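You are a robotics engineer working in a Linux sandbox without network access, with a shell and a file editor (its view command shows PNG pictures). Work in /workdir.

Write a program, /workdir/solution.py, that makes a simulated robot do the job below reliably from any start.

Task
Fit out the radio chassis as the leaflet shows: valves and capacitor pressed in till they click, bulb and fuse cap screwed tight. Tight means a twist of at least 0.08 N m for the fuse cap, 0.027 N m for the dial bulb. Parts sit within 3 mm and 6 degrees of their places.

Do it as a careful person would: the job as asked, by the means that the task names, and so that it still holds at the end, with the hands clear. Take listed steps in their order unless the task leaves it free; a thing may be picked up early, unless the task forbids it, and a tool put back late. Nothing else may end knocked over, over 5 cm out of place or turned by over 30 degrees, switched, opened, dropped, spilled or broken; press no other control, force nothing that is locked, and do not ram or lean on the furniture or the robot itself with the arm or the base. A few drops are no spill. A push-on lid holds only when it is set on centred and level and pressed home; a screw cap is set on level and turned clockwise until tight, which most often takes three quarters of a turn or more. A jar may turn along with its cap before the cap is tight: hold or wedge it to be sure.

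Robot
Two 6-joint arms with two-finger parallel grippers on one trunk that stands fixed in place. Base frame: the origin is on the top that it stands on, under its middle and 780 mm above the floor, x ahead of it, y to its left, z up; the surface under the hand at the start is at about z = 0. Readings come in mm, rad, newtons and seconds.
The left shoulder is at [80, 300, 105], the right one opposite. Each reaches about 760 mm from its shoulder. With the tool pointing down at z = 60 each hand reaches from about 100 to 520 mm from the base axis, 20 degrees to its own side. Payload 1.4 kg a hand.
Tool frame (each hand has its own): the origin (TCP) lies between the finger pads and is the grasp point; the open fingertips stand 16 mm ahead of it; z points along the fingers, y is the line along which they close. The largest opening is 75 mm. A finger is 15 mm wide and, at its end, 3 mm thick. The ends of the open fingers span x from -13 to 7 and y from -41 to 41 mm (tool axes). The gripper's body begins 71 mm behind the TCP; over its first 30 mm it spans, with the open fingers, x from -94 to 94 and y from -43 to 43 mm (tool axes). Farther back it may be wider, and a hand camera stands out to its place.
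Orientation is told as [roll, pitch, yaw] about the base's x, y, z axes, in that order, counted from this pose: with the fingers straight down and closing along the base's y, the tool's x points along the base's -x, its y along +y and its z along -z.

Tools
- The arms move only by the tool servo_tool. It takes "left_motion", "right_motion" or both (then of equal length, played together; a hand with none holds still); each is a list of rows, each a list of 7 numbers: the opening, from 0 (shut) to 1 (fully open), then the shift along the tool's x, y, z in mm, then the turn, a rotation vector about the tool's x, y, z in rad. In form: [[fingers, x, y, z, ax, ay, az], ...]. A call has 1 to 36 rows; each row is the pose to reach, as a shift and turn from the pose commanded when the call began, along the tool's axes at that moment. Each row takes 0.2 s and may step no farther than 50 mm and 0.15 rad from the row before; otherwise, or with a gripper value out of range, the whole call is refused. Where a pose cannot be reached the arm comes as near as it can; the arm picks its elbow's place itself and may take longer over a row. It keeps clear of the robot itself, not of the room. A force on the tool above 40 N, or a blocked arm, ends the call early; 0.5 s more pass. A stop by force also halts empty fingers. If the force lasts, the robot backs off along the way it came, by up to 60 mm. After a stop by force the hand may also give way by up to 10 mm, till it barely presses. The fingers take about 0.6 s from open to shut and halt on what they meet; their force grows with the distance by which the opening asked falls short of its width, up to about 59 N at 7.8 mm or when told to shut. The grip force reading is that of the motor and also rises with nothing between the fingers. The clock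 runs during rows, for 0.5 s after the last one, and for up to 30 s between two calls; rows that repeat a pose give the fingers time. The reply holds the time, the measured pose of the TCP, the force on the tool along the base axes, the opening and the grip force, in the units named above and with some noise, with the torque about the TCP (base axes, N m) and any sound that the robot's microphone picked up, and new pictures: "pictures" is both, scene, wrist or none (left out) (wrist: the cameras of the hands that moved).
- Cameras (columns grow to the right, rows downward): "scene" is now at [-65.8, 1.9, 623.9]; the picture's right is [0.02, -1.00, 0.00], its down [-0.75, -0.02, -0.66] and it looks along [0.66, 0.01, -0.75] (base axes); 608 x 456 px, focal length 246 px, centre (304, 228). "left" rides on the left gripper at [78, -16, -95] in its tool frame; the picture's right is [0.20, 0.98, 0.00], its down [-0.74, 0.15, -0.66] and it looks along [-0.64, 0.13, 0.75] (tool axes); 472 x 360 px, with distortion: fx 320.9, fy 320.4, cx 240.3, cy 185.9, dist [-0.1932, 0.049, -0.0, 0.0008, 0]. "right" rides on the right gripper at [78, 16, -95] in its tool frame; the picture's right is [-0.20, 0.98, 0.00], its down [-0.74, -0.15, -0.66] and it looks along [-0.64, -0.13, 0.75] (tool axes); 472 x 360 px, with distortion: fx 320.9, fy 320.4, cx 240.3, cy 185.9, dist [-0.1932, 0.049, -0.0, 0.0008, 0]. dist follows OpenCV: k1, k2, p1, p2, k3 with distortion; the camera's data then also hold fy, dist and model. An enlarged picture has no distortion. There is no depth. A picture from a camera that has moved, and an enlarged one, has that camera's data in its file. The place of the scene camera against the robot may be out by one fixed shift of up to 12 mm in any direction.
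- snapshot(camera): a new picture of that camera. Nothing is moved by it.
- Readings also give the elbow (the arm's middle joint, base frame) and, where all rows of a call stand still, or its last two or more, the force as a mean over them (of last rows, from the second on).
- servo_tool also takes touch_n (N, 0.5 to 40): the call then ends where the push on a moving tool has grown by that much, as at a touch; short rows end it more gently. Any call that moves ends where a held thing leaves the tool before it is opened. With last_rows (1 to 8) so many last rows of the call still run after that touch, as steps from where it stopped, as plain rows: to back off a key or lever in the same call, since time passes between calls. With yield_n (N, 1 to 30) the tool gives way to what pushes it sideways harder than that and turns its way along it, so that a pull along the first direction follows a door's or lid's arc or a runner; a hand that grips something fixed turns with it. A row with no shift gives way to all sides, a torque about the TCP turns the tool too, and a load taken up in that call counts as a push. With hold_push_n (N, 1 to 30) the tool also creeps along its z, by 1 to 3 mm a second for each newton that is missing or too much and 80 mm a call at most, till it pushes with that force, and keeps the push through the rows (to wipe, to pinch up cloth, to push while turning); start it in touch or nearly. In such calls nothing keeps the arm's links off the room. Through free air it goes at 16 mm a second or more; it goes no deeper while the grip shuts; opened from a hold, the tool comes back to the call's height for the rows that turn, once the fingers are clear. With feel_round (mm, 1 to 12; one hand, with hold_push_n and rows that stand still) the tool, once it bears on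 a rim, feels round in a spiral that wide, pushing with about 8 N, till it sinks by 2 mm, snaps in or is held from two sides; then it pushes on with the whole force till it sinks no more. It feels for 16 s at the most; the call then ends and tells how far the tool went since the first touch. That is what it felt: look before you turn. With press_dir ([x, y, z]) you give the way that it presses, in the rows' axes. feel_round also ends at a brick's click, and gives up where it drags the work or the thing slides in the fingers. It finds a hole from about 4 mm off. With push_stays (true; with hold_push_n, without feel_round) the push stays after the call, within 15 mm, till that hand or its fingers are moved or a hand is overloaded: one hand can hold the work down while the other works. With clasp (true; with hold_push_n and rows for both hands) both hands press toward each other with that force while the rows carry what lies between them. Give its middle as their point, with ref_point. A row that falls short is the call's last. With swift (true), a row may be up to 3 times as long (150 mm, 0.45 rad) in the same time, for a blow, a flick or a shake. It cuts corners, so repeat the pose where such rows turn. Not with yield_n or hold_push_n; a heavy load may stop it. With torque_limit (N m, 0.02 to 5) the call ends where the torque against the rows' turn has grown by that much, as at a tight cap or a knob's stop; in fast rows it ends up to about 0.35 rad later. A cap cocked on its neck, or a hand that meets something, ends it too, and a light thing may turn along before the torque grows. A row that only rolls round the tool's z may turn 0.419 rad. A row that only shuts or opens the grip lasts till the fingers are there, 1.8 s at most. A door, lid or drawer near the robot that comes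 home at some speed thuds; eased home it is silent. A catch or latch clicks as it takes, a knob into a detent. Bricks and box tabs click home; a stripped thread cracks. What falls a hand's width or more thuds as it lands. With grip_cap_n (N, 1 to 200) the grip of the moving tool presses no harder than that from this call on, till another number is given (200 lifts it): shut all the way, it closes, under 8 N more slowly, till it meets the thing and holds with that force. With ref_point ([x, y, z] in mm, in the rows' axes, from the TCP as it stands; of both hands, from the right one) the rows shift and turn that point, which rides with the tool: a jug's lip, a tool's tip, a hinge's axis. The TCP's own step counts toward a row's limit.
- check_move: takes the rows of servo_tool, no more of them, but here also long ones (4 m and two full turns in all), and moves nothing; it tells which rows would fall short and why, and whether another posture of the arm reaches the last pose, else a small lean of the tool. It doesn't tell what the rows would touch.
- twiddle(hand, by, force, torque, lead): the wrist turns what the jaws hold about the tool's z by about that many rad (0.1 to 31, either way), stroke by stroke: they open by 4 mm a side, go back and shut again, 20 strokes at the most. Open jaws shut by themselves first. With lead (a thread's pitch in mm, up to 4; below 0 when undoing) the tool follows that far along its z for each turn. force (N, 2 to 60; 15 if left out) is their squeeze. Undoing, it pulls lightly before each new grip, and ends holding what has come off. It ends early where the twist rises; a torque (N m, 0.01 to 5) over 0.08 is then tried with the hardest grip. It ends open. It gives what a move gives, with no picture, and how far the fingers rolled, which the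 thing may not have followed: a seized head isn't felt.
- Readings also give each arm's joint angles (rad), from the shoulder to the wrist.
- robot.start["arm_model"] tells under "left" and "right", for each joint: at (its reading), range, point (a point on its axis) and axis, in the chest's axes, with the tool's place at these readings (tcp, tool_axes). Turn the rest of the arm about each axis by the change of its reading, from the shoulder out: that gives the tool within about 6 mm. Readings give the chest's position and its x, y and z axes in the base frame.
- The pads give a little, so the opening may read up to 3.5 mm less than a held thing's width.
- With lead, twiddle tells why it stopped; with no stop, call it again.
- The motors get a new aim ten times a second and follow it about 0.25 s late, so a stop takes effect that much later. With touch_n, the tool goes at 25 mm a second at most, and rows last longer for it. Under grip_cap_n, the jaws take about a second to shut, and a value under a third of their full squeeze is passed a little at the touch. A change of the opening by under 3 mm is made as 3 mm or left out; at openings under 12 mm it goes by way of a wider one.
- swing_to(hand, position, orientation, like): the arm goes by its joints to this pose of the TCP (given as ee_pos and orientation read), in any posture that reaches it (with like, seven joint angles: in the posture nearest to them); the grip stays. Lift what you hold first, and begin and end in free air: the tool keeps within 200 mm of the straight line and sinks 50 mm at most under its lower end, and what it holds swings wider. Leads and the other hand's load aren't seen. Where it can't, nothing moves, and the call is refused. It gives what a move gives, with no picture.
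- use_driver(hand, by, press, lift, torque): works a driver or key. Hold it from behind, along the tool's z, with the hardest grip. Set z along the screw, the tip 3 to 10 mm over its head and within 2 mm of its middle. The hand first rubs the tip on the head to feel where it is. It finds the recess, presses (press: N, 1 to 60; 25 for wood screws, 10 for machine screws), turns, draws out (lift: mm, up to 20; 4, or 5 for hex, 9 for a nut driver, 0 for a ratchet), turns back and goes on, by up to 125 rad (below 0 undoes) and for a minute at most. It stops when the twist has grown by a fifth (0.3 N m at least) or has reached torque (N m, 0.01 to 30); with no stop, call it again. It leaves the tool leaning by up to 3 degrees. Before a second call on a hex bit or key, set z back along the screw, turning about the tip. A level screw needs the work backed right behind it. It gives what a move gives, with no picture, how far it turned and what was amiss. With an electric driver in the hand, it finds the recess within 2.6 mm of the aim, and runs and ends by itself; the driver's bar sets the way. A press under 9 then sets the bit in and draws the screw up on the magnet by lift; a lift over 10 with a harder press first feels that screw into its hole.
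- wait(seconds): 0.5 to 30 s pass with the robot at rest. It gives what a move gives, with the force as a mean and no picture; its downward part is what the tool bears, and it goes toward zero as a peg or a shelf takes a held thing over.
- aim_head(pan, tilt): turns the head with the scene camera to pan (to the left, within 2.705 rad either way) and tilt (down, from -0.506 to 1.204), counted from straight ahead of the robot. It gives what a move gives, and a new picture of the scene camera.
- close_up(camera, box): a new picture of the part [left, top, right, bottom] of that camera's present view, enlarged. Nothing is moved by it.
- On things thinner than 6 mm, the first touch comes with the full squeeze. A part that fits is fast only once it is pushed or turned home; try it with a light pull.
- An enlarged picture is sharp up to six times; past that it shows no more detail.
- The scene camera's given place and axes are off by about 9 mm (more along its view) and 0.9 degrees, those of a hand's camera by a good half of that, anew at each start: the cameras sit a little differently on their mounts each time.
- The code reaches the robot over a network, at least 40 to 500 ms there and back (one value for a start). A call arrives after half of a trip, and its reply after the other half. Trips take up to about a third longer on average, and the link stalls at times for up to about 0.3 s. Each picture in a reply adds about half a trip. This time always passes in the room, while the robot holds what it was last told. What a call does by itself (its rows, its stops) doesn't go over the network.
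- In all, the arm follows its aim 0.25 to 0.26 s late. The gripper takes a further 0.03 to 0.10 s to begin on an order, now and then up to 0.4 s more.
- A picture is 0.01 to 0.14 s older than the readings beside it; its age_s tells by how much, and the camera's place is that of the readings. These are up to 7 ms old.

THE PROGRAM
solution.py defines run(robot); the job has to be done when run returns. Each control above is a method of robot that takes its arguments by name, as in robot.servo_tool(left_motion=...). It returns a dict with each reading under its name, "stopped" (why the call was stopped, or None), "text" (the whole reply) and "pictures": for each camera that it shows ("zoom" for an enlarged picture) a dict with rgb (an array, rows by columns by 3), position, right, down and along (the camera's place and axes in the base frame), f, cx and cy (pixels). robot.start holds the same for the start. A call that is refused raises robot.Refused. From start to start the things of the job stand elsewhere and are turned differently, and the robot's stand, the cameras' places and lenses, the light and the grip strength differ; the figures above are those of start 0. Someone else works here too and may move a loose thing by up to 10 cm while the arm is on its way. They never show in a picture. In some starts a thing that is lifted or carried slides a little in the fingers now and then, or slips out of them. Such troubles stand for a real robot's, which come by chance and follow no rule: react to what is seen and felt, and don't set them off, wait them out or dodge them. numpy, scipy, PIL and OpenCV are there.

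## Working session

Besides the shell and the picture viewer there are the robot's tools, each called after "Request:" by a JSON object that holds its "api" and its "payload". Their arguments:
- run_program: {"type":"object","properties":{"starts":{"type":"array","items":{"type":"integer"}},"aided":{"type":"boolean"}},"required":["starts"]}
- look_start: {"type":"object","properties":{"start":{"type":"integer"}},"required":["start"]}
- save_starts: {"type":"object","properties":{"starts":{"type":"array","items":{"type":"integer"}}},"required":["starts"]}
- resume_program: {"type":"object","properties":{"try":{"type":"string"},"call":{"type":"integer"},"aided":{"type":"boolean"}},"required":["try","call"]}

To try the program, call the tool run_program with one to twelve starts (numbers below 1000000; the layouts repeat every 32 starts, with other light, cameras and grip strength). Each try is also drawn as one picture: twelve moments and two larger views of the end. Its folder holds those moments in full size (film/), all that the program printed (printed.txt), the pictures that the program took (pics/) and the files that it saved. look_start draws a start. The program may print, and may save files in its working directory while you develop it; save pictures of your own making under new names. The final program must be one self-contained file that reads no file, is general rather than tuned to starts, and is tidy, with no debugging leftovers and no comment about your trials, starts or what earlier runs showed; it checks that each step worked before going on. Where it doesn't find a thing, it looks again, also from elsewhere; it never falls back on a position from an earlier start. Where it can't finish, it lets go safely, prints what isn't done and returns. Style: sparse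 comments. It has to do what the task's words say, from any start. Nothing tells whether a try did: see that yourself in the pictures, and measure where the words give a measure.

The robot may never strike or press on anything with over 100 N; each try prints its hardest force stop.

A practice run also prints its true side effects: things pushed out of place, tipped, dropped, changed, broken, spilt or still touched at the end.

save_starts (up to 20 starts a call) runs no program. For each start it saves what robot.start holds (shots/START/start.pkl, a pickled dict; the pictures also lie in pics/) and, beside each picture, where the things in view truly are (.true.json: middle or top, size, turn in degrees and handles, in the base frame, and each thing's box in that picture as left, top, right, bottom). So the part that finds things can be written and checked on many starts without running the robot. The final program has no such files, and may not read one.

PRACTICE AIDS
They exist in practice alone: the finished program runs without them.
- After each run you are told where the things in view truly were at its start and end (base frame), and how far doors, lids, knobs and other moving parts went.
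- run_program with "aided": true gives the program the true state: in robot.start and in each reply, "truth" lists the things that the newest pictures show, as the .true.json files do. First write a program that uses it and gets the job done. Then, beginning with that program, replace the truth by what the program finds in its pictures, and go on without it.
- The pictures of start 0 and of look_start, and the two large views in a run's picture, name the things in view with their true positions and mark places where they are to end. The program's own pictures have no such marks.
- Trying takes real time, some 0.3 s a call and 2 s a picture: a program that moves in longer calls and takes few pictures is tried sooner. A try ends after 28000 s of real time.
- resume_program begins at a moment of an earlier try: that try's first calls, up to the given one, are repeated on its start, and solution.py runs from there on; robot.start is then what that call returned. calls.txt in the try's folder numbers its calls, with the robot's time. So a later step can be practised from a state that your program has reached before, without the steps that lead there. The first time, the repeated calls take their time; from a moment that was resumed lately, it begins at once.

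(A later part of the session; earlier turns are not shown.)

```bash
cd /workdir && cat src/arm.py src/plan.py
```

```text
# ---------------------------------------------------------------- the arms

JOINTS = [0, 1, 3, 4, 5, 6]
LINKS = np.array([[20, 0, 0], [0, 0, 264.0], [-60, 0, 245.0], [0, 0, 74.05], [44.05, 0, 166.33]])
LINK_MASS = np.array([1.47, 0.98, 0.47, 0.4, 0.75])
# shift and turn of the foot, joint offsets, give per N m, shift and turn of the camera
CAL_SPREAD = np.r_[[12] * 3, 0.004, 0.004, 0.02, [0.02] * 3, [0.06] * 3, 1e-4, 0.001, 0.002, 0.004, 0.004, 1e-4, [7] * 3, [0.008] * 3]
CAL_USUAL = np.r_[np.zeros(12), 0, 0.0005, 0.0015, 0.003, 0.003, 0, np.zeros(6)]


def frames(q):
    """Shoulder, elbow, wrist pitch, wrist yaw and tool for joint angles q, from the arm's foot."""
    q = np.moveaxis(np.asarray(q, float), -1, 0)
    found = [about(2, q[0]) @ shift(LINKS[0])]
    for angle, link in zip(q[1:4], LINKS[1:4]):
        found.append(found[-1] @ about(1, angle) @ shift(link))
    return found + [found[-1] @ about(0, q[4]) @ about(2, q[5]) @ shift(LINKS[4])]


def angles_for(T):
    """Inverse of frames; beyond reach the elbow comes out straight."""
    wrist = apply(T, -LINKS[4])
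    yaw = np.arctan2(wrist[..., 1], wrist[..., 0])
    M = about(2, -yaw) @ T
    pitch = np.arctan2(M[..., 0, 2], M[..., 2, 2]) % (2 * np.pi)
    r = np.hypot(wrist[..., 0], wrist[..., 1]) - LINKS[0, 0] - LINKS[3, 2] * np.sin(pitch)
    z = wrist[..., 2] - LINKS[3, 2] * np.cos(pitch)
    upper, fore = np.linalg.norm(LINKS[1:3], axis=1)
    bend = np.arccos(np.clip((r * r + z * z - upper ** 2 - fore ** 2) / (2 * upper * fore), -1, 1))
    shoulder = np.arctan2(r, z) - np.arctan2(fore * np.sin(bend), upper + fore * np.cos(bend))
    elbow = bend - np.arctan2(LINKS[2, 0], LINKS[2, 2])
    return np.stack([yaw, shoulder, elbow, pitch - shoulder - elbow, -np.arcsin(np.clip(M[..., 1, 2], -1, 1)),
                     np.arctan2(M[..., 1, 0], M[..., 1, 1])], -1)


def gravity_load(q):
    F = frames(q)
    points = np.array([np.zeros(3)] + [f[:3, 3] for f in F[:4]] + [F[3][:3, 3]])
    axes = np.array([UP] + [F[0][:3, 1]] * 3 + [F[3][:3, 0], F[4][:3, 2]])
    centres = np.vstack([(points[1:4] + points[2:5]) / 2, apply(F[4], [[-44, 0, -131], [-44, 0, -90]])])
    lever = centres[None] - points[:, None]
    moment = axes[:, None, 1] * lever[..., 0] - axes[:, None, 0] * lever[..., 1]
    return (moment * np.triu(np.ones((6, 5)), -1)) @ LINK_MASS * 9.81e-3


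class Arm:
    """One arm, with the model that maps its readings to where the hand truly is."""

    def __init__(self, robot, hand):
        self.robot, self.hand = robot, hand
        self.side = side = 1 if hand == 'left' else -1
        start, model = robot.start, robot.start['arm_model'][hand]
        chest = pose(np.array(start['chest axes']).T, start['chest position'])
        self.root = chest @ shift([*model['point'][0][:2], model['point'][1][2]])
        ends = (np.array(model['range'])[JOINTS].T - [0, 0, 0, 0, np.pi / 2, 0]) * [-side, 1, 1, 1, -side, -side]
        self.lo = np.maximum(ends.min(0), [-1.9, -0.9, 0.45, -9, -1.35, -9])
        self.hi = np.minimum(ends.max(0), [1.9, 9, 2.8, 9, 1.35, 9])
        self.reply = start
        self.grip, self.clicked = 1.0, False
        self.barred, self.partner = [], []
        self.load = self.hold = None
        self.stand = self.nudge = np.eye(4)
        self.cal = CAL_USUAL.copy()
        self.sightings = []
        self.finger_sighting = None
        self.mount = inv(self.read) @ camera_pose(start['pictures'][hand])
        self.looks = 1

    def reading(self, name):
        return self.reply[self.hand + '_' + name]

    @property
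    def opening(self):
        return self.reading('opening')

    @property
    def read(self):
        return pose(Rot.from_euler('xyz', self.reading('orientation')).as_matrix() @ DOWN, self.reading('ee_pos'))

    @property
    def motors(self):
        return angles_for(inv(self.root) @ self.read)

    @property
    def foot(self):
        return self.nudge @ self.stand @ self.root @ shifted(self.cal[:6])

    @property
    def plinth(self):
        return Solid(self.foot @ shift([0, 0, -105]), [92, 65])

    @property
    def held(self):
        return self.T @ self.hold

    @property
    def laden(self):
        return self.opening > self.load.kind.radius

    @property
    def inward(self):
        """Toward the arm's foot; a hand that presses down gives way in the other direction."""
        return unit((self.foot - self.T)[:3, 3] * [1, 1, 0])

    @property
    def rest(self):
        return self.stand @ pose(heading(self.side * 0.35, 0.75), [280, self.side * 380, 320])

    @property
    def lens(self):
        return self.mount @ shifted(self.cal[18:])

    def slack(self, q):
        return self.cal[6:12] + self.cal[12:18] * gravity_load(q)

    @property
    def q(self):
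        return self.motors + self.slack(self.motors)

    @property
    def T(self):
        return self.tool_at(self.q)

    def tool_at(self, q):
        return self.foot @ frames(q)[4]

    def joints_for(self, T):
        return angles_for(inv(self.foot) @ T)

    def room(self, q):
        """How far the joints are from their nearest stop."""
        motors = q - self.slack(np.array([0, 0.5, 1.3, 1.0, 0, 0]))
        room = np.minimum(motors - self.lo, self.hi - motors).min(-1)
        for barred in self.barred:
            room = np.where(np.abs(q - barred).max(-1) < 0.15, 0, room)
        return room

    def reading_for(self, q):
        return self.root @ frames(q - self.slack(q - self.slack(q)))[4]

    def calibrate(self):
        def misfit(cal):
            foot, lens = self.stand @ self.root @ shifted(cal[:6]), self.mount @ shifted(cal[18:])
            tools = frames(motors + cal[6:12] + cal[12:18] * loads)[4]
            errors = np.array(backs) @ foot @ tools @ lens
            errors = np.c_[errors[:, :3, 3], Rot.from_matrix(errors[:, :3, :3]).as_rotvec()]
            found = [np.einsum('kij,kj->ki', weights, errors).ravel(), (cal - CAL_USUAL) / CAL_SPREAD]
            if self.finger_sighting:
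                found.append(self.finger_sighting[1] @ twist_of(self.finger_sighting[0] @ lens))
            return np.concatenate(found)

        motors, loads, backs, weights = (np.array(column) for column in zip(*self.sightings))
        count = 6 * len(motors)
        for _ in range(3):
            r = misfit(self.cal)
            J = np.array([(misfit(self.cal + 1e-3 * s) - r) / 1e-3 for s in np.diag(CAL_SPREAD)]).T
            w = np.r_[np.repeat(1 / (1 + (r[:count].reshape(-1, 6) ** 2).sum(1) / 40), 6), np.ones(len(r) - count)]
            self.cal = self.cal - CAL_SPREAD * np.linalg.solve((J * w[:, None]).T @ J, J.T @ (w * r))

    def add_sighting(self, view, information):
        self.sightings.append((view.motors, gravity_load(view.motors), inv(view.T), whitener(information, 0.4, 0.0015)))
        self.calibrate()
        self.nudge = np.eye(4)

    def look(self, box=(0, 0, 472, 360)):
        view = View(self.robot.close_up(camera=self.hand, box=[float(b) for b in box])['pictures']['zoom'])
        self.looks += 1
        if self.looks < 8:
            self.mount = between(self.mount, inv(self.read) @ view.given, 1 / self.looks)
        view.motors = angles_for(inv(self.root) @ view.given @ inv(self.mount))
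        view.tool = self.tool_at(view.motors + self.slack(view.motors))
        view.T = view.tool @ self.lens
        view.covers = hand_covers(view.tool, self.opening)
        return view

    def look_at(self, points):
        return self.look(box_round(apply(inv(self.T @ self.lens), points), 300, (240, 186), (472, 360)))

    def send(self, rows, **options):
        rows = [[float(v) for v in row] for row in rows]
        self.reply = self.robot.servo_tool(**{self.hand + '_motion': rows}, **options)
        heard = ' '.join(line for line in self.reply['text'].splitlines() if line.startswith('heard'))
        self.clicked |= 'snap' in heard
        if 'pop' in heard:
            raise Loosened(self.T[:3, 3])
        return self.reply

    def follow(self, path, step=40.0, turn=0.13, **options):
        """Runs through the joint angles in turn, by straight lines between them."""
        dense = [self.q]
        for q in path:
            dense += list(np.linspace(dense[-1], q, int(np.abs(q - dense[-1]).max() / 0.02) + 2)[1:])
        poses = frames(dense)[4]
        gaps = inv(poses[:-1]) @ poses[1:]
        effort = np.maximum(np.linalg.norm(gaps[:, :3, 3], axis=1) / step, Rot.from_matrix(gaps[:, :3, :3]).magnitude() / turn)
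        way = np.r_[0, np.cumsum(effort + 1e-6)]
        marks = np.linspace(0, way[-1], int(way[-1] * 1.1) + 2)[1:]
        if len(marks) > 2:
            marks = np.r_[marks[:-1], marks[-1] - 0.3 * marks[0], marks[-1]]
        goals = [self.reading_for(np.array([np.interp(m, way, column) for column in np.array(dense).T])) for m in marks]
        for chunk in np.array_split(np.arange(len(goals)), (len(goals) + 17) // 18):
            rows = [twist_of(inv(self.read) @ goals[k]) for k in chunk]
            self.send([[self.grip, *row] for row in [0.4 * rows[0]] * (len(rows) > 2) + rows], **options)
            if self.reply['stopped']:
                raise Trouble('the %s arm was stopped: %s' % (self.hand, self.reply['stopped']))
            if 'out of reach' in self.reply['text']:
                self.barred.append(dense[-1])
                raise Trouble('the %s arm does not get there' % self.hand)

    def glide(self, *goals, step=15.0, **options):
        """Takes the tool along straight lines."""
        poses = [self.T]
        for T in goals:
            poses += [between(poses[-1], T, share) for share in np.linspace(0, 1, 7)[1:]]
        self.follow(self.joints_for(np.array(poses[1:])), step, 0.1, **options)

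    def trace(self, base, poses, **options):
        """One row for each pose, as a move from the base pose: the load that the arm bears now stays on."""
        q = self.joints_for(np.array([base] + list(poses)))
        back = inv(self.reading_for(q[0]))
        return self.send([[self.grip, *twist_of(back @ self.reading_for(angles))] for angles in q[1:]], **options)

    def open_to(self, opening, rows=2, **options):
        self.grip = float(np.clip(opening / FULL, 0, 1))
        return self.send([[self.grip, 0, 0, 0, 0, 0, 0]] * rows, **options)

    def push(self, force, rows, **options):
        return self.send([[self.grip, 0, 0, 0, 0, 0, 0]] * rows, hold_push_n=force, press_dir=self.row_axis(-UP), **options)

    def stir(self, centre, width, force, rows):
        """Presses down and spirals out and back in, round a centre that is given from where the tool stands."""
        T, steps = self.T, np.arange(rows)
        radii, angles = np.interp(steps, [0, 0.45 * rows, rows - 1], [0.8, width, 0]), self.looks + steps * np.pi / 4
        ring = np.c_[radii * np.cos(angles), radii * np.sin(angles), 0 * angles] + np.multiply(centre, [1, 1, 0])
        self.trace(T, shift(ring) @ T, hold_push_n=force, press_dir=self.row_axis(-UP))

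    def sway(self, foot, gap):
        """Sinks through the gap and a little farther while the load's foot swings round, to slip a tube over a rim."""
        T, steps = self.T, np.arange(32)
        radii, angles = np.interp(steps, [0, 3, 26, 31], [1, 3, 5.5, 0]), self.looks + steps * np.pi / 4
        ring = np.c_[radii * np.cos(angles), radii * np.sin(angles), 0 * angles]
        turns = rot(0.011 * np.cross(ring, UP) + np.outer(0.015 * radii * np.sin(steps * np.pi / 3), UP))
        depths = np.linspace(0, gap[2] + 4, 32)
        ways = ring - gap * [1, 1, 0] - np.outer(depths, UP) + np.outer(0.4 * np.maximum(depths - gap[2], 0), self.inward)
        self.trace(T, [pose(R, foot + way) @ shift(-foot) @ T for R, way in zip(turns, ways)])

    def wriggle(self, point, force):
        """Presses down while twisting to and fro, and rocking a little, about the point."""
        steps = np.arange(1, 25) * np.pi / 4
        rock = 0.03 * np.sin(steps / 6)
        turns = rot(np.c_[rock * np.cos(0.7 * steps), rock * np.sin(0.7 * steps), 0.18 * np.sin(steps)])
        T = self.T
        self.trace(T, [pose(R, point) @ shift(-point) @ T for R in turns], hold_push_n=force, press_dir=self.row_axis(-UP))

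    def row_axis(self, direction):
        """A true direction, in the axes that the rows are told in."""
        ahead = self.reading_for(self.joints_for(shift(8 * unit(direction)) @ self.T))
        return [float(v) for v in unit((inv(self.read) @ ahead)[:3, 3])]

    def gaps(self, q, opening, solids, held=None, enough=12.0, floors=()):
        """At each of the joint angles, how near the hand, its load and the forearm come to anything."""
        F = [self.foot @ f for f in frames(q)]
        groups = [(apply(F[4], balls[:, :3]), balls[:, 3]) for balls in hand_balls(opening, self.side)]
        shoulder, elbow, pitch = (f[:, None, :3, 3] for f in F[:3])
        palm, upper = groups[2][0] - shoulder, unit(elbow - shoulder)
        along = np.clip((palm * upper).sum(-1, keepdims=True), -100, LINKS[1, 2])
        own = (np.linalg.norm(palm - along * upper, axis=-1) - groups[2][1]).min(1) - 55
        own = np.minimum(own, clearance(groups, [self.plinth] + self.partner, enough))
        groups.append((np.concatenate([elbow + s * (pitch - elbow) for s in (0, 0.25, 0.5, 0.75, 1)], 1), np.full(5, 48)))
        groups.append((apply(F[3], WRIST_BALLS[:, :3]), WRIST_BALLS[:, 3]))
        if held:
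            balls = held[0].balls()
            groups.append((apply(F[4] @ held[1], balls[:, :3]), balls[:, 3]))
        gap = np.where(own > 0, clearance(groups, solids, enough), own)
        if floors:
            low = np.minimum((clearance(groups[:1], floors, 2) + 1) * enough / 3, clearance(groups[1:], floors, enough))
            gap = np.minimum(gap, low)
        return gap

    def solids(self):
        F = [self.foot @ f for f in frames(self.q)]
        points = [f[:3, 3] for f in F[:4]]
        return [rod_solid(a - 30 * unit(b - a), b + 30 * unit(b - a), 55) for a, b in zip(points, points[1:])] + [
            box_solid([-100, -70, -200], [110, 70, 25], F[4]), box_solid([-100, -40, -50], [0, 40, 40], F[3])]


# ---------------------------------------------------------------- planning

class Part:
    def __init__(self, kind, T):
        self.kind, self.T, self.socket, self.home, self.level = kind, T, None, False, 3
        self.origin, self.likeness, self.ends_known = self.middle, None, not kind.spot

    @property
    def middle(self):
        return (self.T @ self.kind.middle)[:3, 3]


def route(arm, goal, solids, held=None):
    """Joint angles to pass on the way to the goal."""
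    solids = solids + FLOORS
    start, opening = arm.q, max(arm.opening, 0 if held else arm.grip * FULL)
    ends = arm.gaps(np.array([start, goal]), opening, solids, held, 16)
    tips = arm.tool_at(np.array([start, goal]))[:, :3, 3]
    weights, known = np.array([1, 1.5, 1, 0.5, 0.3, 0.2]), {}

    def free(a, b, slope):
        key = (a.tobytes(), b.tobytes(), slope)
        if key not in known:
            q = np.linspace(a, b, int(np.abs((b - a) * [1, 1, 1, 0.7, 0.5, 0.3]).max() / 0.025) + 2)
            away = np.linalg.norm(arm.tool_at(q)[:, None, :3, 3] - tips, axis=-1)
            need = np.minimum(15, (np.minimum(ends, 4) - 1.5 + slope * away).min(1))
            known[key] = np.all(arm.gaps(q, opening, solids, held, 16) >= need)
        return known[key]

    def raised(q, up, back):
        return np.clip(q + [0, -up - 0.75 * back, back, 0, 0, 0], arm.lo + 0.1, arm.hi - 0.1) if up or back else q

    def length(path):
        return np.linalg.norm(np.diff(path, axis=0) * weights, axis=1).sum()

    lifts = [(0, 0), (0.08, 0), (0.18, 0), (0.3, 0), (0.45, 0), (0.15, 0.25), (0.35, 0.35), (0.6, 0.5), (0.1, -0.25), (0.2, -0.5)]
    for path in sorted(([start, raised(start, *a), raised(goal, *b), goal] for a in lifts for b in lifts), key=length):
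        if all(free(path[k], path[k + 1], 0.15) for k in (0, 2, 1)):
            return path[1:]
    rng, trees = np.random.default_rng(0), [[[start]], [[goal]]]
    for k in range(600):
        aim = rng.normal((start, goal)[k % 2], 0.3 / weights ** 0.5) if k % 4 < 2 else rng.uniform(arm.lo, arm.hi)
        tree, other = trees[k % 2], trees[1 - k % 2]
        branch = min(tree, key=lambda b: length([b[-1], aim]))
        q = branch[-1] + (np.clip(aim, arm.lo + 0.1, arm.hi - 0.1) - branch[-1]) * rng.uniform(0.1, 0.6)
        if free(branch[-1], q, 0.05):
            tree.append(branch + [q])
            back = min(other, key=lambda b: length([b[-1], q]))
            if free(q, back[-1], 0.05):
                return (tree[-1] + back[::-1])[::1 - 2 * (k % 2)][1:]
    raise Trouble('no way for the %s arm' % arm.hand)


def floor_at(x, y):
    on_board = (np.abs(x) < BOARD_BOX[1][0]) & (np.abs(y) < BOARD_BOX[1][1])
    return np.where((np.abs(x) < BODY[1][0]) & (np.abs(y) < BODY[1][1]), PLATE, np.where(on_board, BOARD, 0))


def resting(kind, x, y, yaw, tilt):
    """The part's pose with its middle over this spot, just touching the floor."""
    T = about(2, yaw) @ about(1, tilt) @ inv(kind.middle)
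    return shift([x, y, floor_at(x, y) - apply(T, kind.block.points)[:, 2].min()]) @ T


def alike(kind, A, B, distance, angle):
    return np.linalg.norm(((A - B) @ kind.middle)[:3, 3]) < distance and angle_between(A[:3, 2], B[:3, 2]) < angle


def aligned(kind, T, like):
    """The pose T, turned about the part's axis to be as near as may be to the other."""
    R = T[:3, :3].T @ like[:3, :3]
    spin = np.arctan2(R[1, 0] - R[0, 1], R[0, 0] + R[1, 1])
    return T @ about(2, np.round(spin / (np.pi / 2)) * np.pi / 2 if kind.square else spin)


def hold_of(height, tilt, depth):
    """The part's pose in the hand: gripped at this height, the tool tilted off its axis, so far toward the tips."""
    return shift([0, 0, depth]) @ about(1, np.pi + np.radians(tilt)) @ shift([0, 0, -height])


def pinched(kind, hold):
    """The hold once the fingers have centred the part between them."""
    height = apply(inv(hold), [0, 0, 6])[2]
    level = about(1, np.arctan2(hold[0, 2], hold[2, 2]))
    return aligned(kind, shift(apply(hold, height * UP) * [1, 0, 1]) @ level @ shift(-height * UP), hold)


def grip_width(kind, hold):
    return kind.width(apply(inv(hold), [0, 0, 6])[2])


def cost_of(arm, stations, solids):
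    """For alternatives that each pass the stations (tool poses, opening), how awkward they are."""
    angles = [arm.joints_for(T) for T, _ in stations]
    room = np.min([arm.room(q) for q in angles], 0)
    cost = np.where(room > 0.04, 2 * np.maximum(0, 1 - room / 0.3) ** 2 + 0.25 * np.abs(angles[0][:, 4:]).sum(1), np.inf)
    gap = np.full(len(cost), 12.0)
    for q, (_, opening) in zip(angles, stations):
        ok = np.isfinite(cost) & (gap > 0)
        if ok.any():
            gap[ok] = np.minimum(gap[ok], arm.gaps(q[ok], opening, solids, floors=FLOORS))
    return np.where(gap > 0, cost + 5 * (1 - gap / 12) ** 2, np.inf)


def sight_cost(arm, tools, targets, solids):
    """What it costs that something stands between the hand's camera and the target."""
    way = unit((tools @ arm.lens)[:, :3, 3] - targets)
    line = targets[:, None] + np.arange(30, 100, 12)[:, None] * way[:, None]
    return 0.5 * np.minimum(6 - clearance([(line, np.zeros(6))], solids, 6), 12)


def reach_costs(arm, kind, places, holds, solids, rise=30, taking=True):
    """For each place of the part and each hold, the cost and the tool pose of the best way round to stand."""
    upright = abs(places[0][2, 2]) > 0.8
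    spins = np.arange(0, 6.28, np.pi / (2 if kind.square else 12 if upright else 18))
    if kind.square and taking and not upright:
        spins = (spins[:, None] + [-0.3, -0.15, 0, 0.15, 0.3]).ravel()
    tools = np.array(places)[:, None, None] @ about(2, spins) @ inv(np.array(holds))[:, None]
    cost = np.full(tools.shape[:3], np.inf)
    widths = np.ceil([grip_width(kind, hold) for hold in holds])
    for width in set(widths):
        chosen = (tools[..., 2, 2] < -0.2) & (np.abs(tools[..., 2, 1]) < 0.6) & (widths == width)[:, None]
        T, free, back = tools[chosen], width + (10 if taking else 7), 50 if taking else 30
        if len(T):
            stations = [(T @ shift([0, 0, -share * back]), free) for share in (0, 0.5, 1)] + [(shift(rise * UP) @ T, width)]
            cost[chosen] = (12 if kind.square else 5) * np.abs(T[:, 2, 1]) + cost_of(arm, stations, solids)
    ok = np.isfinite(cost)
    if ok.any() and floor_at(*places[0][:2, 3]) == PLATE:
        cost[ok] += sight_cost(arm, tools[ok], (np.array(places) @ kind.middle)[np.nonzero(ok)[0], :3, 3], solids)
    return cost.min(2), np.take_along_axis(tools, cost.argmin(2)[..., None, None, None], 2)[:, :, 0]


class Move:
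    """One carry: the arm takes the part with the tool at pick, and brings it within so many carries of its seat."""

    def __init__(self, cost, arm, hold, pick, level):
        self.cost, self.arm, self.hold, self.pick, self.level = cost, arm, hold, pick, level


class Plan:
    """The way of one part to its seat: laid anew, stood up and set in, as far as these are needed."""

    HOP = 2.5

    def __init__(self, arms, part, seat, solids):
        self.arms, self.part, self.kind, self.seat, self.solids = arms, part, part.kind, seat, solids
        self.stages = {}

    def holds(self, tilts, heights, depths):
        """Holds with their drawbacks."""
        chosen = [(h, t, d) for t in tilts for h in heights for d in depths]
        drawbacks = [0.4 * list(heights).index(h) + 0.15 * (d - 6) + (0.04 * abs(t - 18) if abs(t) < 45 else 0) for h, t, d in chosen]
        return np.array([hold_of(*c) for c in chosen]), np.array(drawbacks)

    def spots(self, room, count):
        xy = [(x, y) for x in np.arange(-270, -139, 32) for y in np.arange(-330, 331, 33)]
        xy += [(x, s * y) for x in (-70, -25, 20, 65) for y in (225, 275, 325) for s in (1, -1)]
        P = np.array([[x, y, floor_at(x, y) + 10] for x, y in xy], np.float32)
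        gap = np.min([solid.distance(P) for solid in self.solids], 0)
        gap = np.minimum(gap, np.abs((np.abs(P[:, :2]) - BOARD_BOX[1][:2]).max(1)) + 18)
        cost = np.linalg.norm(P - self.part.origin, axis=1) / 200 + np.hypot(P[:, 0] + 170, P[:, 1]) / 100 - np.minimum(gap, 110) / 30
        chosen = []
        for k in np.argsort(cost):
            if gap[k] > room and len(chosen) < count and all(np.hypot(*np.subtract(xy[k], c)) > 40 for c in chosen):
                chosen.append(xy[k])
        return chosen

    def stage(self, level):
        """The poses that are so many carries from the seat (3: any to get rid of it), and what the rest costs from each."""
        kind = self.kind
        if level == 0:
            return [self.seat], np.zeros(1)
        if level not in self.stages:
            if level == 1:
                spots = PLATE_SPOTS if kind.length < 40 else self.spots(40, 16)
                poses = [resting(kind, x, y, yaw, 0) for x, y in spots for yaw in ((0, 0.5, 1) if kind.square else (0,))]
                holds, drawbacks = self.holds([10, 20, 30, 40], kind.grips, [6])
            else:
                poses = [resting(kind, x, y, yaw, np.pi / 2 + slant) for x, y in self.spots(kind.length / 2 + 25, 6)
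                         for yaw in np.arange(0, 6.28, np.pi / 4) for slant in ([0] if level == 2 else [0, -0.5, 0.5, -1, 1])]
                holds, drawbacks = self.holds([-48, 55, 62, 70], kind.grips[:1], [9 if kind.radius > 10 else 13])
            poses = [T for T in poses if not alike(kind, T, self.part.T, 20, 0.4)]
            last = level == 3 or (level == 1 and self.seat is None)
            rest = np.array([8 * abs(T[2, 2]) * (level == 3) if last else np.inf for T in poses])
            for arm in self.arms if poses and np.isinf(rest).all() else []:
                onward = self.puts(arm, holds, level - 1)[0].min(0, initial=np.inf) + drawbacks
                ok = np.isfinite(onward)
                if ok.any():
                    rest = np.minimum(rest, (reach_costs(arm, kind, poses, holds[ok], self.solids)[0] + onward[ok]).min(1) + self.HOP)
            keep = np.flatnonzero(np.isfinite(rest))
            self.stages[level] = [poses[k] for k in keep], rest[keep]
        return self.stages[level]

    def puts(self, arm, holds, level):
        """For each pose of that stage and each hold, the cost from there on and the tool's pose."""
        poses, rest = self.stage(level)
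        if not poses:
            return np.zeros((0, len(holds))), None
        cost, tools = reach_costs(arm, self.kind, poses, holds, self.solids, 30 if level else self.kind.rise, False)
        return cost + rest[:, None], tools

    def best_put(self, arm, hold, levels):
        """Where to take the part as it now sits in the hand: the stage, the part's pose and the tool's."""
        for level in levels:
            cost, tools = self.puts(arm, [hold], level)
            if np.isfinite(cost).any():
                return level, self.stage(level)[0][cost.argmin()], tools[cost.argmin(), 0]
        raise Trouble('no place to set the %s down' % self.kind.name)

    def first_move(self, enough):
        """The best first carry; one that leads farther from the seat than `enough` only if there is no other."""
        kind, best, T = self.kind, None, self.part.T
        tilts = np.r_[-125, -110, -100:-75:10, -70, -62, -55, -48, -40:45:10, 48, 55, 62, 70, 80:105:10, 110, 125]
        heights = kind.grips + ([kind.length / 2] if abs(T[2, 2]) < 0.8 and kind.width(kind.length / 2) > 2 * kind.radius - 0.5 else [])
        depths = [6] if abs(T[2, 2]) > 0.8 and kind.length > 40 else [6, 9, 11.5, 13]
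        holds, drawbacks = self.holds(tilts, heights, depths)
        each = len(heights) * len(depths)
        picks = [[a[0] for a in reach_costs(arm, kind, [T], holds, self.solids)] for arm in self.arms]
        for level, fitting in enumerate([(tilts >= 0) & (tilts <= 40), np.abs(tilts) <= 80, np.abs(tilts) > 45]):
            if (level == 0 and (self.seat is None or T[2, 2] < 0.8)) or (best and (best.cost < 5 + 3 * level or level > enough)):
                continue
            for arm, (taking, tools) in zip(self.arms, picks):
                taking = np.where(np.repeat(fitting, each), taking + drawbacks, np.inf)
                order = np.argsort(taking, kind='stable')
                order = [k for k in order if np.isfinite(taking[k])]
                if level:
                    order = [k for i, k in enumerate(order) if sum(j // each == k // each for j in order[:i]) < 3 - level]
                if order:
                    cost = self.puts(arm, holds[order], level)[0].min(0, initial=np.inf) + taking[order]
                    if cost.min() < (best.cost if best else np.inf):
                        k = order[cost.argmin()]
                        best = Move(cost.min(), arm, holds[k], tools[k], level)
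        return best
```

```bash
cd /workdir && cat src/bench.py src/look.py src/dev.py src/main.py
```

```text
# ---------------------------------------------------------------- the robot at its table

# x, y, z, azimuth, lean and roll of the left tool for looks at the chassis
SIGHTING_POSES = [(-70, 90, 210, -0.6, 0.4, 0), (-100, 30, 180, 0, 0.3, 0), (-40, 120, 180, -1.2, 0.3, 0),
                  (-220, 110, 170, -0.4, 0.05, 0), (-210, -60, 170, -0.3, 0.3, 0.8), (-60, 260, 190, -1.4, 0.3, 0),
                  (-40, 90, 185, -0.6, 0.3, 0.9), (-60, 40, 180, -0.6, 0.35, -0.9), (-60, 30, 170, -0.6, 0.65, 0)]
# spots of the table's left half, each with the side from which the hand's camera looks at it
SURVEY = [(-160, 70, 0, 120), (-160, 250, -60, -100), (-150, 430, 0, -100), (-20, 440, -40, 120), (-10, 260, -40, 140),
          (110, 260, -60, 120), (120, 420, -150, -130), (110, 460, -100, 90)]


class Bench:
    """The arms and cameras, and what is known of the things on the table."""

    def __init__(self, robot):
        self.robot = robot
        self.arms = [Arm(robot, 'left'), Arm(robot, 'right')]
        self.parts, self.lost, self.clutter = [], [], []
        self.stand = self.eye = np.eye(4)
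        self.head = None
        self.surveys = 0

    @property
    def neck(self):
        return Solid(self.stand @ shift([0, 0, 300]), [48, 300])

    def solids(self, *skip):
        return FIXTURES + self.clutter + [self.neck] + [p.kind.solid(p.T) for p in self.parts if p not in skip]

    def bodies(self, *skip):
        return [(p.kind.block, p.T) for p in self.parts if p not in skip]

    def cover(self, part):
        return FURNITURE + self.bodies(part) + (COLLARS if part.kind not in (CAP, CAN) else [])

    def loose(self):
        return [part for part in self.parts if not part.socket]

    def forget(self, part):
        self.parts.remove(part)
        self.lost.append(part)

    def scene(self, points):
        pic = self.head
        box = box_round(apply(inv(self.eye), points), pic['f'], (pic['cx'], pic['cy']), pic['rgb'].shape[1::-1])
        view = View(self.robot.close_up(camera='scene', box=box)['pictures']['zoom'])
        view.T = self.eye
        view.covers = [cover for arm in self.arms for cover in hand_covers(arm.T, arm.opening)]
        return view

    def go(self, arm, T):
        other = self.arms[arm.side > 0]
        arm.nudge = np.eye(4)
        path = route(arm, arm.joints_for(T), self.solids(arm.load) + other.solids(), arm.load and (arm.load.kind, arm.hold))
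        arm.follow(path)

    def park(self, *arms):
        for arm in arms or self.arms:
            if np.linalg.norm(arm.T[:3, 3] - arm.rest[:3, 3]) > 40:
                self.go(arm, arm.rest)

    def set_up(self):
        for arm in self.arms:
            arm.follow(arm.joints_for(np.array([pose(heading(0, 0.4), [380, arm.side * 300, 220]), arm.rest])))
        self.find_chassis()
        for arm in self.arms:
            arm.stand = self.stand
        for arm in self.arms:
            self.calibrate(arm)
            self.park(arm)
            self.arms[arm.side > 0].partner = arm.solids() + [arm.plinth]

    def find_chassis(self):
        for pan, tilt in [(0.0, 0.9), (0.0, 0.8), (0.2, 0.9), (-0.2, 0.9)]:
            self.head = self.robot.aim_head(pan=pan, tilt=tilt)['pictures']['scene']
            given = self.eye = camera_pose(self.head)
            view = self.scene(corners([260, -340, 0], [520, 340, 100]))
            seek_chassis(view)
            if locate([view], [5, 4, 3, 2, 1], (15, 0.05)).score > 0.5:
                self.eye = view.T
                self.sight_head((15, 0.05))
                self.stand = shift(self.eye[:3, 3]) @ about(2, twist_of(self.eye @ inv(given))[5]) @ shift(-given[:3, 3])
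                self.stand[2, 3] = 0
                return
        raise Trouble('the chassis was not found')

    def sight_head(self, spread):
        views = [self.scene(corners([-80, y - 85, 54], [80, y + 85, 64])) for y in (-85, 85)]
        locate(views, [2, 1, 0.5, 0.5], spread, self.bodies())
        self.eye = views[0].T

    def calibrate(self, arm):
        views, s = [], arm.side
        for x, y, z, azimuth, lean, roll in SIGHTING_POSES:
            q = arm.joints_for(pose(heading(s * azimuth, lean, s * roll), [x, s * y + 0.3 * self.stand[1, 3], z]))
            if arm.room(q) < 0.03:
                continue
            arm.follow([q])
            view = arm.look()
            if len(views) < 5:
                turn_onto_chassis(view, 0.05 if views else 0.2)
                view.covers = hand_covers(view.T @ inv(arm.lens), arm.opening)
            fit = locate([view], [5, 4, 3, 2, 1.5, 1, 0.6], (15, 0.05))
            self.note('sight', arm.hand, round(fit.score, 2), fit.count, twist_of(inv(view.tool @ arm.lens) @ view.T)[:3])
            if fit.score > 0.5:
                arm.add_sighting(view, fit.information)
                views.append(view)
        if len(views) < 3:
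            raise Trouble('the %s hand could not see the chassis' % arm.hand)
        lens, views = arm.lens, views[-3:] + [arm.look((60, 90, 420, 340))]
        fit = Fit([(view, finger_edges(arm.opening)) for view in views], lambda x: [inv(lens @ shifted(x))] * len(views),
                  lambda x: x / np.repeat([3, 0.008], 3), np.zeros(6), [2, 1.5, 1, 0.6, 0.4])
        arm.finger_sighting = (inv(lens @ shifted(fit.x)), whitener(fit.information, 0.15, 0.001))
        arm.calibrate()

    def vantage(self, arm, spot, offset):
        """The tool's pose that has the spot in plain view, from as near as may be to that offset."""
        steps = np.array([[x, y, z] for x in (-120, -60, 0, 60) for y in (-60, 0, 60) for z in (-50, 0, 50)])
        sight = turn_to([0, -0.27, 1], UP) @ inv(arm.lens)
        rolls = about(2, np.arange(24) * np.pi / 12)
        tools = np.vstack([shift(spot + way) @ turn_to(UP, -way) @ rolls @ sight for way in offset + steps])
        cost = cost_of(arm, [(tools, FULL)], self.solids() + [box_solid([-900, -900, 0], [900, 900, 135])])
        cost += np.repeat(np.linalg.norm(steps, axis=1) / 30, 24) + 0.4 * np.abs(arm.joints_for(tools) - arm.q).sum(1)
        return tools[cost.argmin()] if np.isfinite(cost.min()) else None

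    def overview(self, places=()):
        self.park()
        views = [self.scene(corners([-250, 0, 0], [200, side * 480, 60])) for side in (1, -1)]
        views += [self.scene(corners([x - 140, y - 140, 0], [x + 140, y + 140, 60])) for x, y, _ in places]
        locate(views, [3, 2, 1], (4, 0.006), self.bodies(), landmarks)
        return prepared(views)

    def hand_views(self, arm, places):
        """Views of the arm's half of the table and of these places, from other sides each time."""
        views, arm.grip = [], 1.0
        extra = [(x + dx, arm.side * y, 50 - dx, 60) for x, y, _ in places for dx in (-60, 60) if arm.side * y > -120]
        for x, y, dx, dy in SURVEY + extra:
            offset = apply(about(2, 0.7 * (self.surveys % 3 - 3 * (self.surveys % 3 > 1))), [dx, arm.side * dy, 300])
            tool = self.vantage(arm, np.array([x, arm.side * y, 20.0]), offset)
            if tool is not None:
                self.go(arm, tool)
                views.append(arm.look())
                locate(views[-1:], [3, 2, 1], (2, 0.005), self.bodies(), landmarks)
        self.park(arm)
        return prepared(views)

    def survey(self):
        """Finds the loose parts and whatever else stands on the table; looks again while a part is missing."""
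        places = []
        for _ in range(3):
            views = self.overview(places) + self.hand_views(self.arms[0], places) + self.hand_views(self.arms[1], places)
            self.surveys += 1
            known = self.parts
            self.parts = search(views, known, search_area(places), BULK + [self.neck] + [arm.plinth for arm in self.arms])
            self.clutter = [Clutter(views, np.array([arm.foot[:2, 3] for arm in self.arms]))]
            kinds = [part.kind for part in self.parts]
            self.lost = [part for part in self.lost + known if kinds.count(part.kind) < KIT.count(part.kind)
                         and all(np.linalg.norm(part.middle - found.middle) > 15 for found in self.parts)]
            if len(kinds) == len(KIT):
                break
            places = [part.middle for part in self.lost[-3:]]
            self.note('INCOMPLETE', len(self.parts), places)
        self.note('survey', len(self.parts), '; '.join('%s %.2f %s %s' % (p.kind.name, getattr(p, 'merit', 9), p.middle.round(), p.T[:3, 2].round(1)) for p in self.loose()), keep=dict(parts=[(p.kind.name, p.T, p.socket) for p in self.parts], heights=self.clutter[0].heights))

    def check_table(self):
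        """Surveys anew if a loose part no longer looks as it did."""
        views = self.overview()
        for view in views:
            for part in self.parts:
                if part.socket:
                    blank(view, part.kind.block, part.T, 1)
        for part in self.loose():
            stencil, before = Stencil.of(part.kind), part.likeness
            part.likeness = stencil.score(part.T[None], views)[0] if stencil.match(part.T[None], views)[2][0] > 0.5 else None
            if before and part.likeness and part.likeness < before - 0.15:
                self.note('changed', part.kind.name, before, part.likeness)
                self.forget(part)
                self.survey()
                return self.check_table()


# ---------------------------------------------------------------- fitting what is known to pictures

def visible(view, contour, T, bodies=()):
    """The contour without what the hands and these bodies hide."""
    def rest(eye, step):
        P, tangent = contour(eye, step)
        keep = ~hidden(apply(T, P), view.T[:3, 3], list(view.covers) + list(bodies), 0.5)
        return P[keep], tangent[keep]
    return rest


def share_seen(kind, T, view, bodies):
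    eye = apply(inv(T), view.T[:3, 3])
    return len(visible(view, kind.contour, T, bodies)(eye, 2.0)[0]) / len(kind.contour(eye, 2.0)[0])


def seek_chassis(view):
    """Tries places of the chassis all over the table, and sets the view's place by the best."""
    spots = np.array([[x, y, 0] for x in np.arange(320.0, 461, 5) for y in np.arange(-170.0, 171, 5)])
    P, tangent = chassis_edges(view.T[:3, 3] - spots.mean(0), 12)
    best = (-np.inf, np.eye(4))
    for turn in about(2, np.arange(-0.3, 0.31, 0.03)):
        uv, ahead = (view.project(apply(turn, points) + spots[:, None]) for points in (P, P + 0.1 * tangent))
        score = view.edge_support(uv, ahead - uv, 2).mean(1)
        if score.max() > best[0]:
            best = (score.max(), shift(spots[score.argmax()]) @ turn)
    view.T, view.covers = inv(best[1]) @ view.T, []


def turn_onto_chassis(view, span):
    """Turns the view to where the chassis' edges fit best."""
    P, tangent = chassis_edges(view.T[:3, 3], 6)
    P, tangent = apply(inv(view.T), P), tangent @ view.T[:3, :3]
    keep = view.shows(view.pixels(P), -30) & (P[:, 2] > 20)
    P, tangent = P[keep], tangent[keep]
    angles, rolls = np.arange(-span, span + 1e-6, 0.013), round(span / 0.06)
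    best = (-np.inf, np.eye(3))
    for roll in np.arange(-rolls, rolls + 1) * 0.035:
        for pitch in angles:
            turns = Rot.from_rotvec([[pitch, yaw, roll] for yaw in angles]).as_matrix()
            uv, ahead = view.pixels(P @ turns), view.pixels((P + 0.1 * tangent) @ turns)
            score = ((view.edge_support(uv, ahead - uv, 2) - 0.4) * view.shows(uv)).sum(1)
            if score.max() > best[0]:
                best = (score.max(), turns[score.argmax()])
    view.T = view.T @ pose(best[1], [0, 0, 0])


def locate(views, widths, spread, bodies=(), marks=chassis_edges):
    """Sets the place of views from one camera by the chassis in them."""
    T = views[0].T
    fit = Fit([(view, visible(view, marks, np.eye(4), bodies)) for view in views],
              lambda x: [inv(T @ shifted(x))] * len(views), lambda x: x / np.repeat(spread, 3), np.zeros(6), widths, 3.0)
    for view in views:
        view.T = T @ shifted(fit.x)
    return fit


def displaced(kind, T, x, frame):
    """The part's pose after shifts and turns about its middle, along the frame's axes."""
    middle = T @ kind.middle
    poses = shift(middle[:3, 3] + x[..., :3] @ frame.T)
    poses[..., :3, :3] = rot(x[..., 3:] @ frame.T) @ middle[:3, :3]
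    return poses @ inv(kind.middle)


def fit_part(kind, T, views, spread, widths, bodies=(), frame=np.eye(3)):
    """Fits the part near the pose T; spread holds the likely shifts and turns along the frame's axes."""
    backs, axis = np.array([inv(view.T) for view in views]), T[:3, 2] @ frame
    fit = Fit([(view, visible(view, kind.contour, T, bodies)) for view in views], lambda x: backs @ displaced(kind, T, x, frame),
              lambda x: np.r_[x / spread, 0 if kind.square else 1e3 * x[3:] @ axis], np.zeros(6), widths, 1.5)
    fit.T = displaced(kind, T, fit.x, frame)
    fit.evidence = fit.count * (fit.score - 0.5)
    return fit


def refind(kind, T, view, spread, stray, bodies=(), frame=np.eye(3)):
    """Like fit_part, but also tries whether the part has strayed farther."""
    P, tangent = visible(view, kind.contour, T, bodies)(apply(inv(T), view.T[:3, 3]), 2.0)
    x = np.random.default_rng(0).normal(size=(600, 6)) * stray * np.linspace(0.1, 1.2, 600)[:, None]
    poses = np.array([aligned(kind, S, T) if not kind.square else S for S in displaced(kind, T, x, frame)])
    uv, ahead = view.project(apply(poses, P)), view.project(apply(poses, P + 0.1 * tangent))
    reach = max(2, 1.2 * view.f / np.linalg.norm((T @ kind.middle - view.T)[:3, 3]))
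    support = (view.edge_support(uv, ahead - uv, reach) * view.shows(uv)).sum(1)
    near, *others = (fit_part(kind, S, [view], spread, [2, 1.5, 1, 0.5], bodies, frame) for S in [T, *poses[np.argsort(-support)[:3]]])
    far = max(others, key=lambda fit: fit.score)
    return far if far.score > near.score + 0.05 else near


import resource as _rs, pickle as _pk, time as _tm, os as _os, traceback as _tb
class Spy:
    """development only: logs every call"""
    def __init__(self, robot):
        self._r = robot; self.Refused = robot.Refused; self.start = robot.start
        self.log = [('start', {}, self._slim(robot.start), '')]; self.note = ''; self.extra = []
    def _slim(self, r):
        d = {k: v for k, v in r.items() if k != 'pictures'}
        d['pictures'] = {c: {k: v for k, v in p.items() if k != 'rgb'} for c, p in (r.get('pictures') or {}).items()}
        return d
    def __getattr__(self, name):
        f = getattr(self._r, name)
        def g(**kw):
            r = f(**kw)
            self.log.append((name, kw, self._slim(r), self.note))
            return r
        return g
    def save(self):
        _pk.dump(self.log, open('log.pkl', 'wb')); _pk.dump(self.extra, open('extra.pkl', 'wb'))
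TRUE_NAMES = {'dial bulb': BULB, 'fuse cartridge': FUSE, 'blue capacitor': CAPACITOR, **{k.name: k for k in KINDS}}
def _note(self, *words, arm=None, draw=None, keep=None):
    np.set_printoptions(precision=2, suppress=True, linewidth=250)
    n = len(self.robot.log) - 1; text = ' '.join(str(round(w, 2) if isinstance(w, float) else w) for w in words)
    if arm: text += ' | F %s M %s o %.1f g %.0f %s %s' % (arm.reading('contact_force'), arm.reading('torque'), arm.opening, arm.reading('gripper_force'), (arm.reply['stopped'] or '').split('; the commanded')[0][:120], ' '.join(l for l in arm.reply['text'].splitlines() if l.startswith('heard')))
    open('notes.txt', 'a').write('%d %s\n' % (n, text))
    if keep is not None: self.robot.extra.append((n, words[0], keep))
    if draw:
        v, kind, T = draw; im = np.clip(v.rgb, 0, 255).astype(np.uint8).copy(); P, _ = kind.contour(apply(inv(T), v.T[:3, 3]), 2)
        self.robot.extra.append((n, words[0], dict(view=v.T, kind=kind.name, T=T, tool=getattr(v, 'tool', None), parts=[(p.kind.name, p.T) for p in self.parts])))
        for u in v.project(apply(T, P)): cv2.circle(im, tuple(np.round(u).astype(int).tolist()), 0, (0, 255, 0), -1)
        cv2.imwrite('d%04d_%s.jpg' % (n, words[0].replace(' ', '_')), im[..., ::-1])
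Bench.note = _note
def _true(self, seat):
    """truth of the part at this seat, from the newest reply that lists it (aided runs only)"""
    if not hasattr(self, '_cy') and self.robot.start.get('truth'): self._cy = [o['centre'][1] for o in self.robot.start['truth'] if o['name'] == 'radio chassis'][0]
    for l in self.robot.log[::-1][:2]:
        t = l[2].get('truth')
        if t:
            if not hasattr(self, '_cy'): self._cy = [o['centre'][1] for o in self.robot.start['truth'] if o['name'] == 'radio chassis'][0]
            if not l[2].get('pictures'): continue
            c = seat.T[:3, 3] + [390.3, self._cy, seat.kind.length / 2]
            return 'true ' + ' '.join('%s %s %s' % ((np.array(o['centre']) - c).round(1), o['yaw'], o.get('tilt')) for o in t if TRUE_NAMES.get(o['name']) is seat.kind and np.hypot(*(o['centre'] - c)[:2]) < 30)
    return ''
Bench.true = _true
_advance = Job.advance
def _limited(self, seat):
    seat.n = getattr(seat, 'n', 0) + 1; seat.n0 = getattr(seat, 'n0', len(self.robot.log))
    if len(self.robot.log) - seat.n0 > int(open('/workdir/tmp/calls').read()): raise _Enough('calls')
    if _tm.time() - Job.t0 > float(open('/workdir/tmp/limit').read()): raise _Enough('time')
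    self.true(seat); _save(self, 'advance'); self.robot.save()
    return _advance(self, seat)
class _Enough(Exception): pass
Job.advance = _limited
def _save(job, tag):
    parts = job.parts + [a.load for a in job.arms if a.load and a.load not in job.parts]
    st = dict(parts=[dict(vars(p), kind=p.kind.name) for p in parts], clutter=[vars(c) for c in job.clutter], cy=getattr(job, '_cy', None),
              job={k: v for k, v in vars(job).items() if k not in ('robot', 'arms', 'parts', 'lost', 'clutter', 'seats', 'setbacks')},
              arms=[dict({k: v for k, v in vars(a).items() if k not in ('robot', 'partner')}, load=parts.index(a.load) if a.load else None, reply=job.robot._slim(a.reply)) for a in job.arms])
    st['job']['head'] = dict(job.head, rgb=np.zeros(job.head['rgb'].shape[:2] + (0,)))
    for c in st['clutter']: c['field'] = c['field'].astype(np.float16).astype(np.float32)
    import gzip; _os.makedirs('states', exist_ok=True)
    _pk.dump(st, gzip.open('states/%04d_%s.pkl' % (len(job.robot.log) - 1, tag), 'wb', 1))
def _restore(robot, path):
    import gzip; st = _pk.load(gzip.open(path, 'rb')); job = Job.__new__(Job); vars(job).update(st['job']); job.robot = robot; job.lost = []
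    job.seats = [Seat(*step) for step in STEPS]; job.setbacks = (Trouble, robot.Refused, np.linalg.LinAlgError)
    def make(cls, d): o = cls.__new__(cls); vars(o).update(d); return o
    job.parts = [make(Part, {'home': bool(d['socket']), 'ends_known': not TRUE_NAMES[d['kind']].spot, **d, 'kind': TRUE_NAMES[d['kind']]}) for d in st['parts']]
    job.clutter = [make(Clutter, d) for d in st['clutter']]
    job.arms = [make(Arm, dict({'barred': [], 'partner': [], 'clicked': False, **d}, robot=robot, load=None if d['load'] is None else job.parts[d['load']])) for d in st['arms']]
    return job
_insert = Job.insert
def _saving_insert(self, arm, seat):
    _save(self, 'insert'); return _insert(self, arm, seat)
Job.insert = _saving_insert
EXPERIMENT = None
def run(robot):
    robot = Spy(robot); t0 = _tm.time(); resume = open('/workdir/tmp/resume').read().split(); Job.t0 = t0
    try:
        if resume:
            job = _restore(robot, '/workdir/runs/' + resume[0])
            if EXPERIMENT: return EXPERIMENT(job, *resume[1:])
        else:
            job = Job(robot); job.set_up()
        start = _os.getcwd().split('start')[-1].split('_')[0]; plan = dict(l.split(':') for l in open('/workdir/tmp/steps').read().split())
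        if start in plan: job.seats = [job.seats[int(k)] for k in plan[start].split(',')]
        try: job.fit_out()
        except (Trouble, _Enough) as e: job.note('FAILED', e); print('FAILED', e)
        job.stand_down()
        job.note('END', 't %.0f real %.0f cpu %.0f' % (max(a.reply['time_s'] for a in job.arms), _tm.time() - t0, _tm.process_time()), 'MB', _rs.getrusage(0).ru_maxrss // 1024)
        for seat in job.undone(): print('not done', seat.kind.name, seat.name)
    except SystemExit: pass
    except Exception: open('notes.txt', 'a').write(_tb.format_exc()); print(_tb.format_exc()[-600:])
    finally: robot.save()


def run(robot):
    job = Job(robot)
    try:
        job.set_up()
        job.fit_out()
    except job.setbacks as trouble:
        print('Giving up: %s' % trouble)
    finally:
        job.stand_down()
        for seat in job.undone():
            print('Not done: %s into the socket "%s"' % (seat.kind.name, seat.name))
    if not job.undone():
        print('All %d parts are fitted.' % len(job.seats))
```

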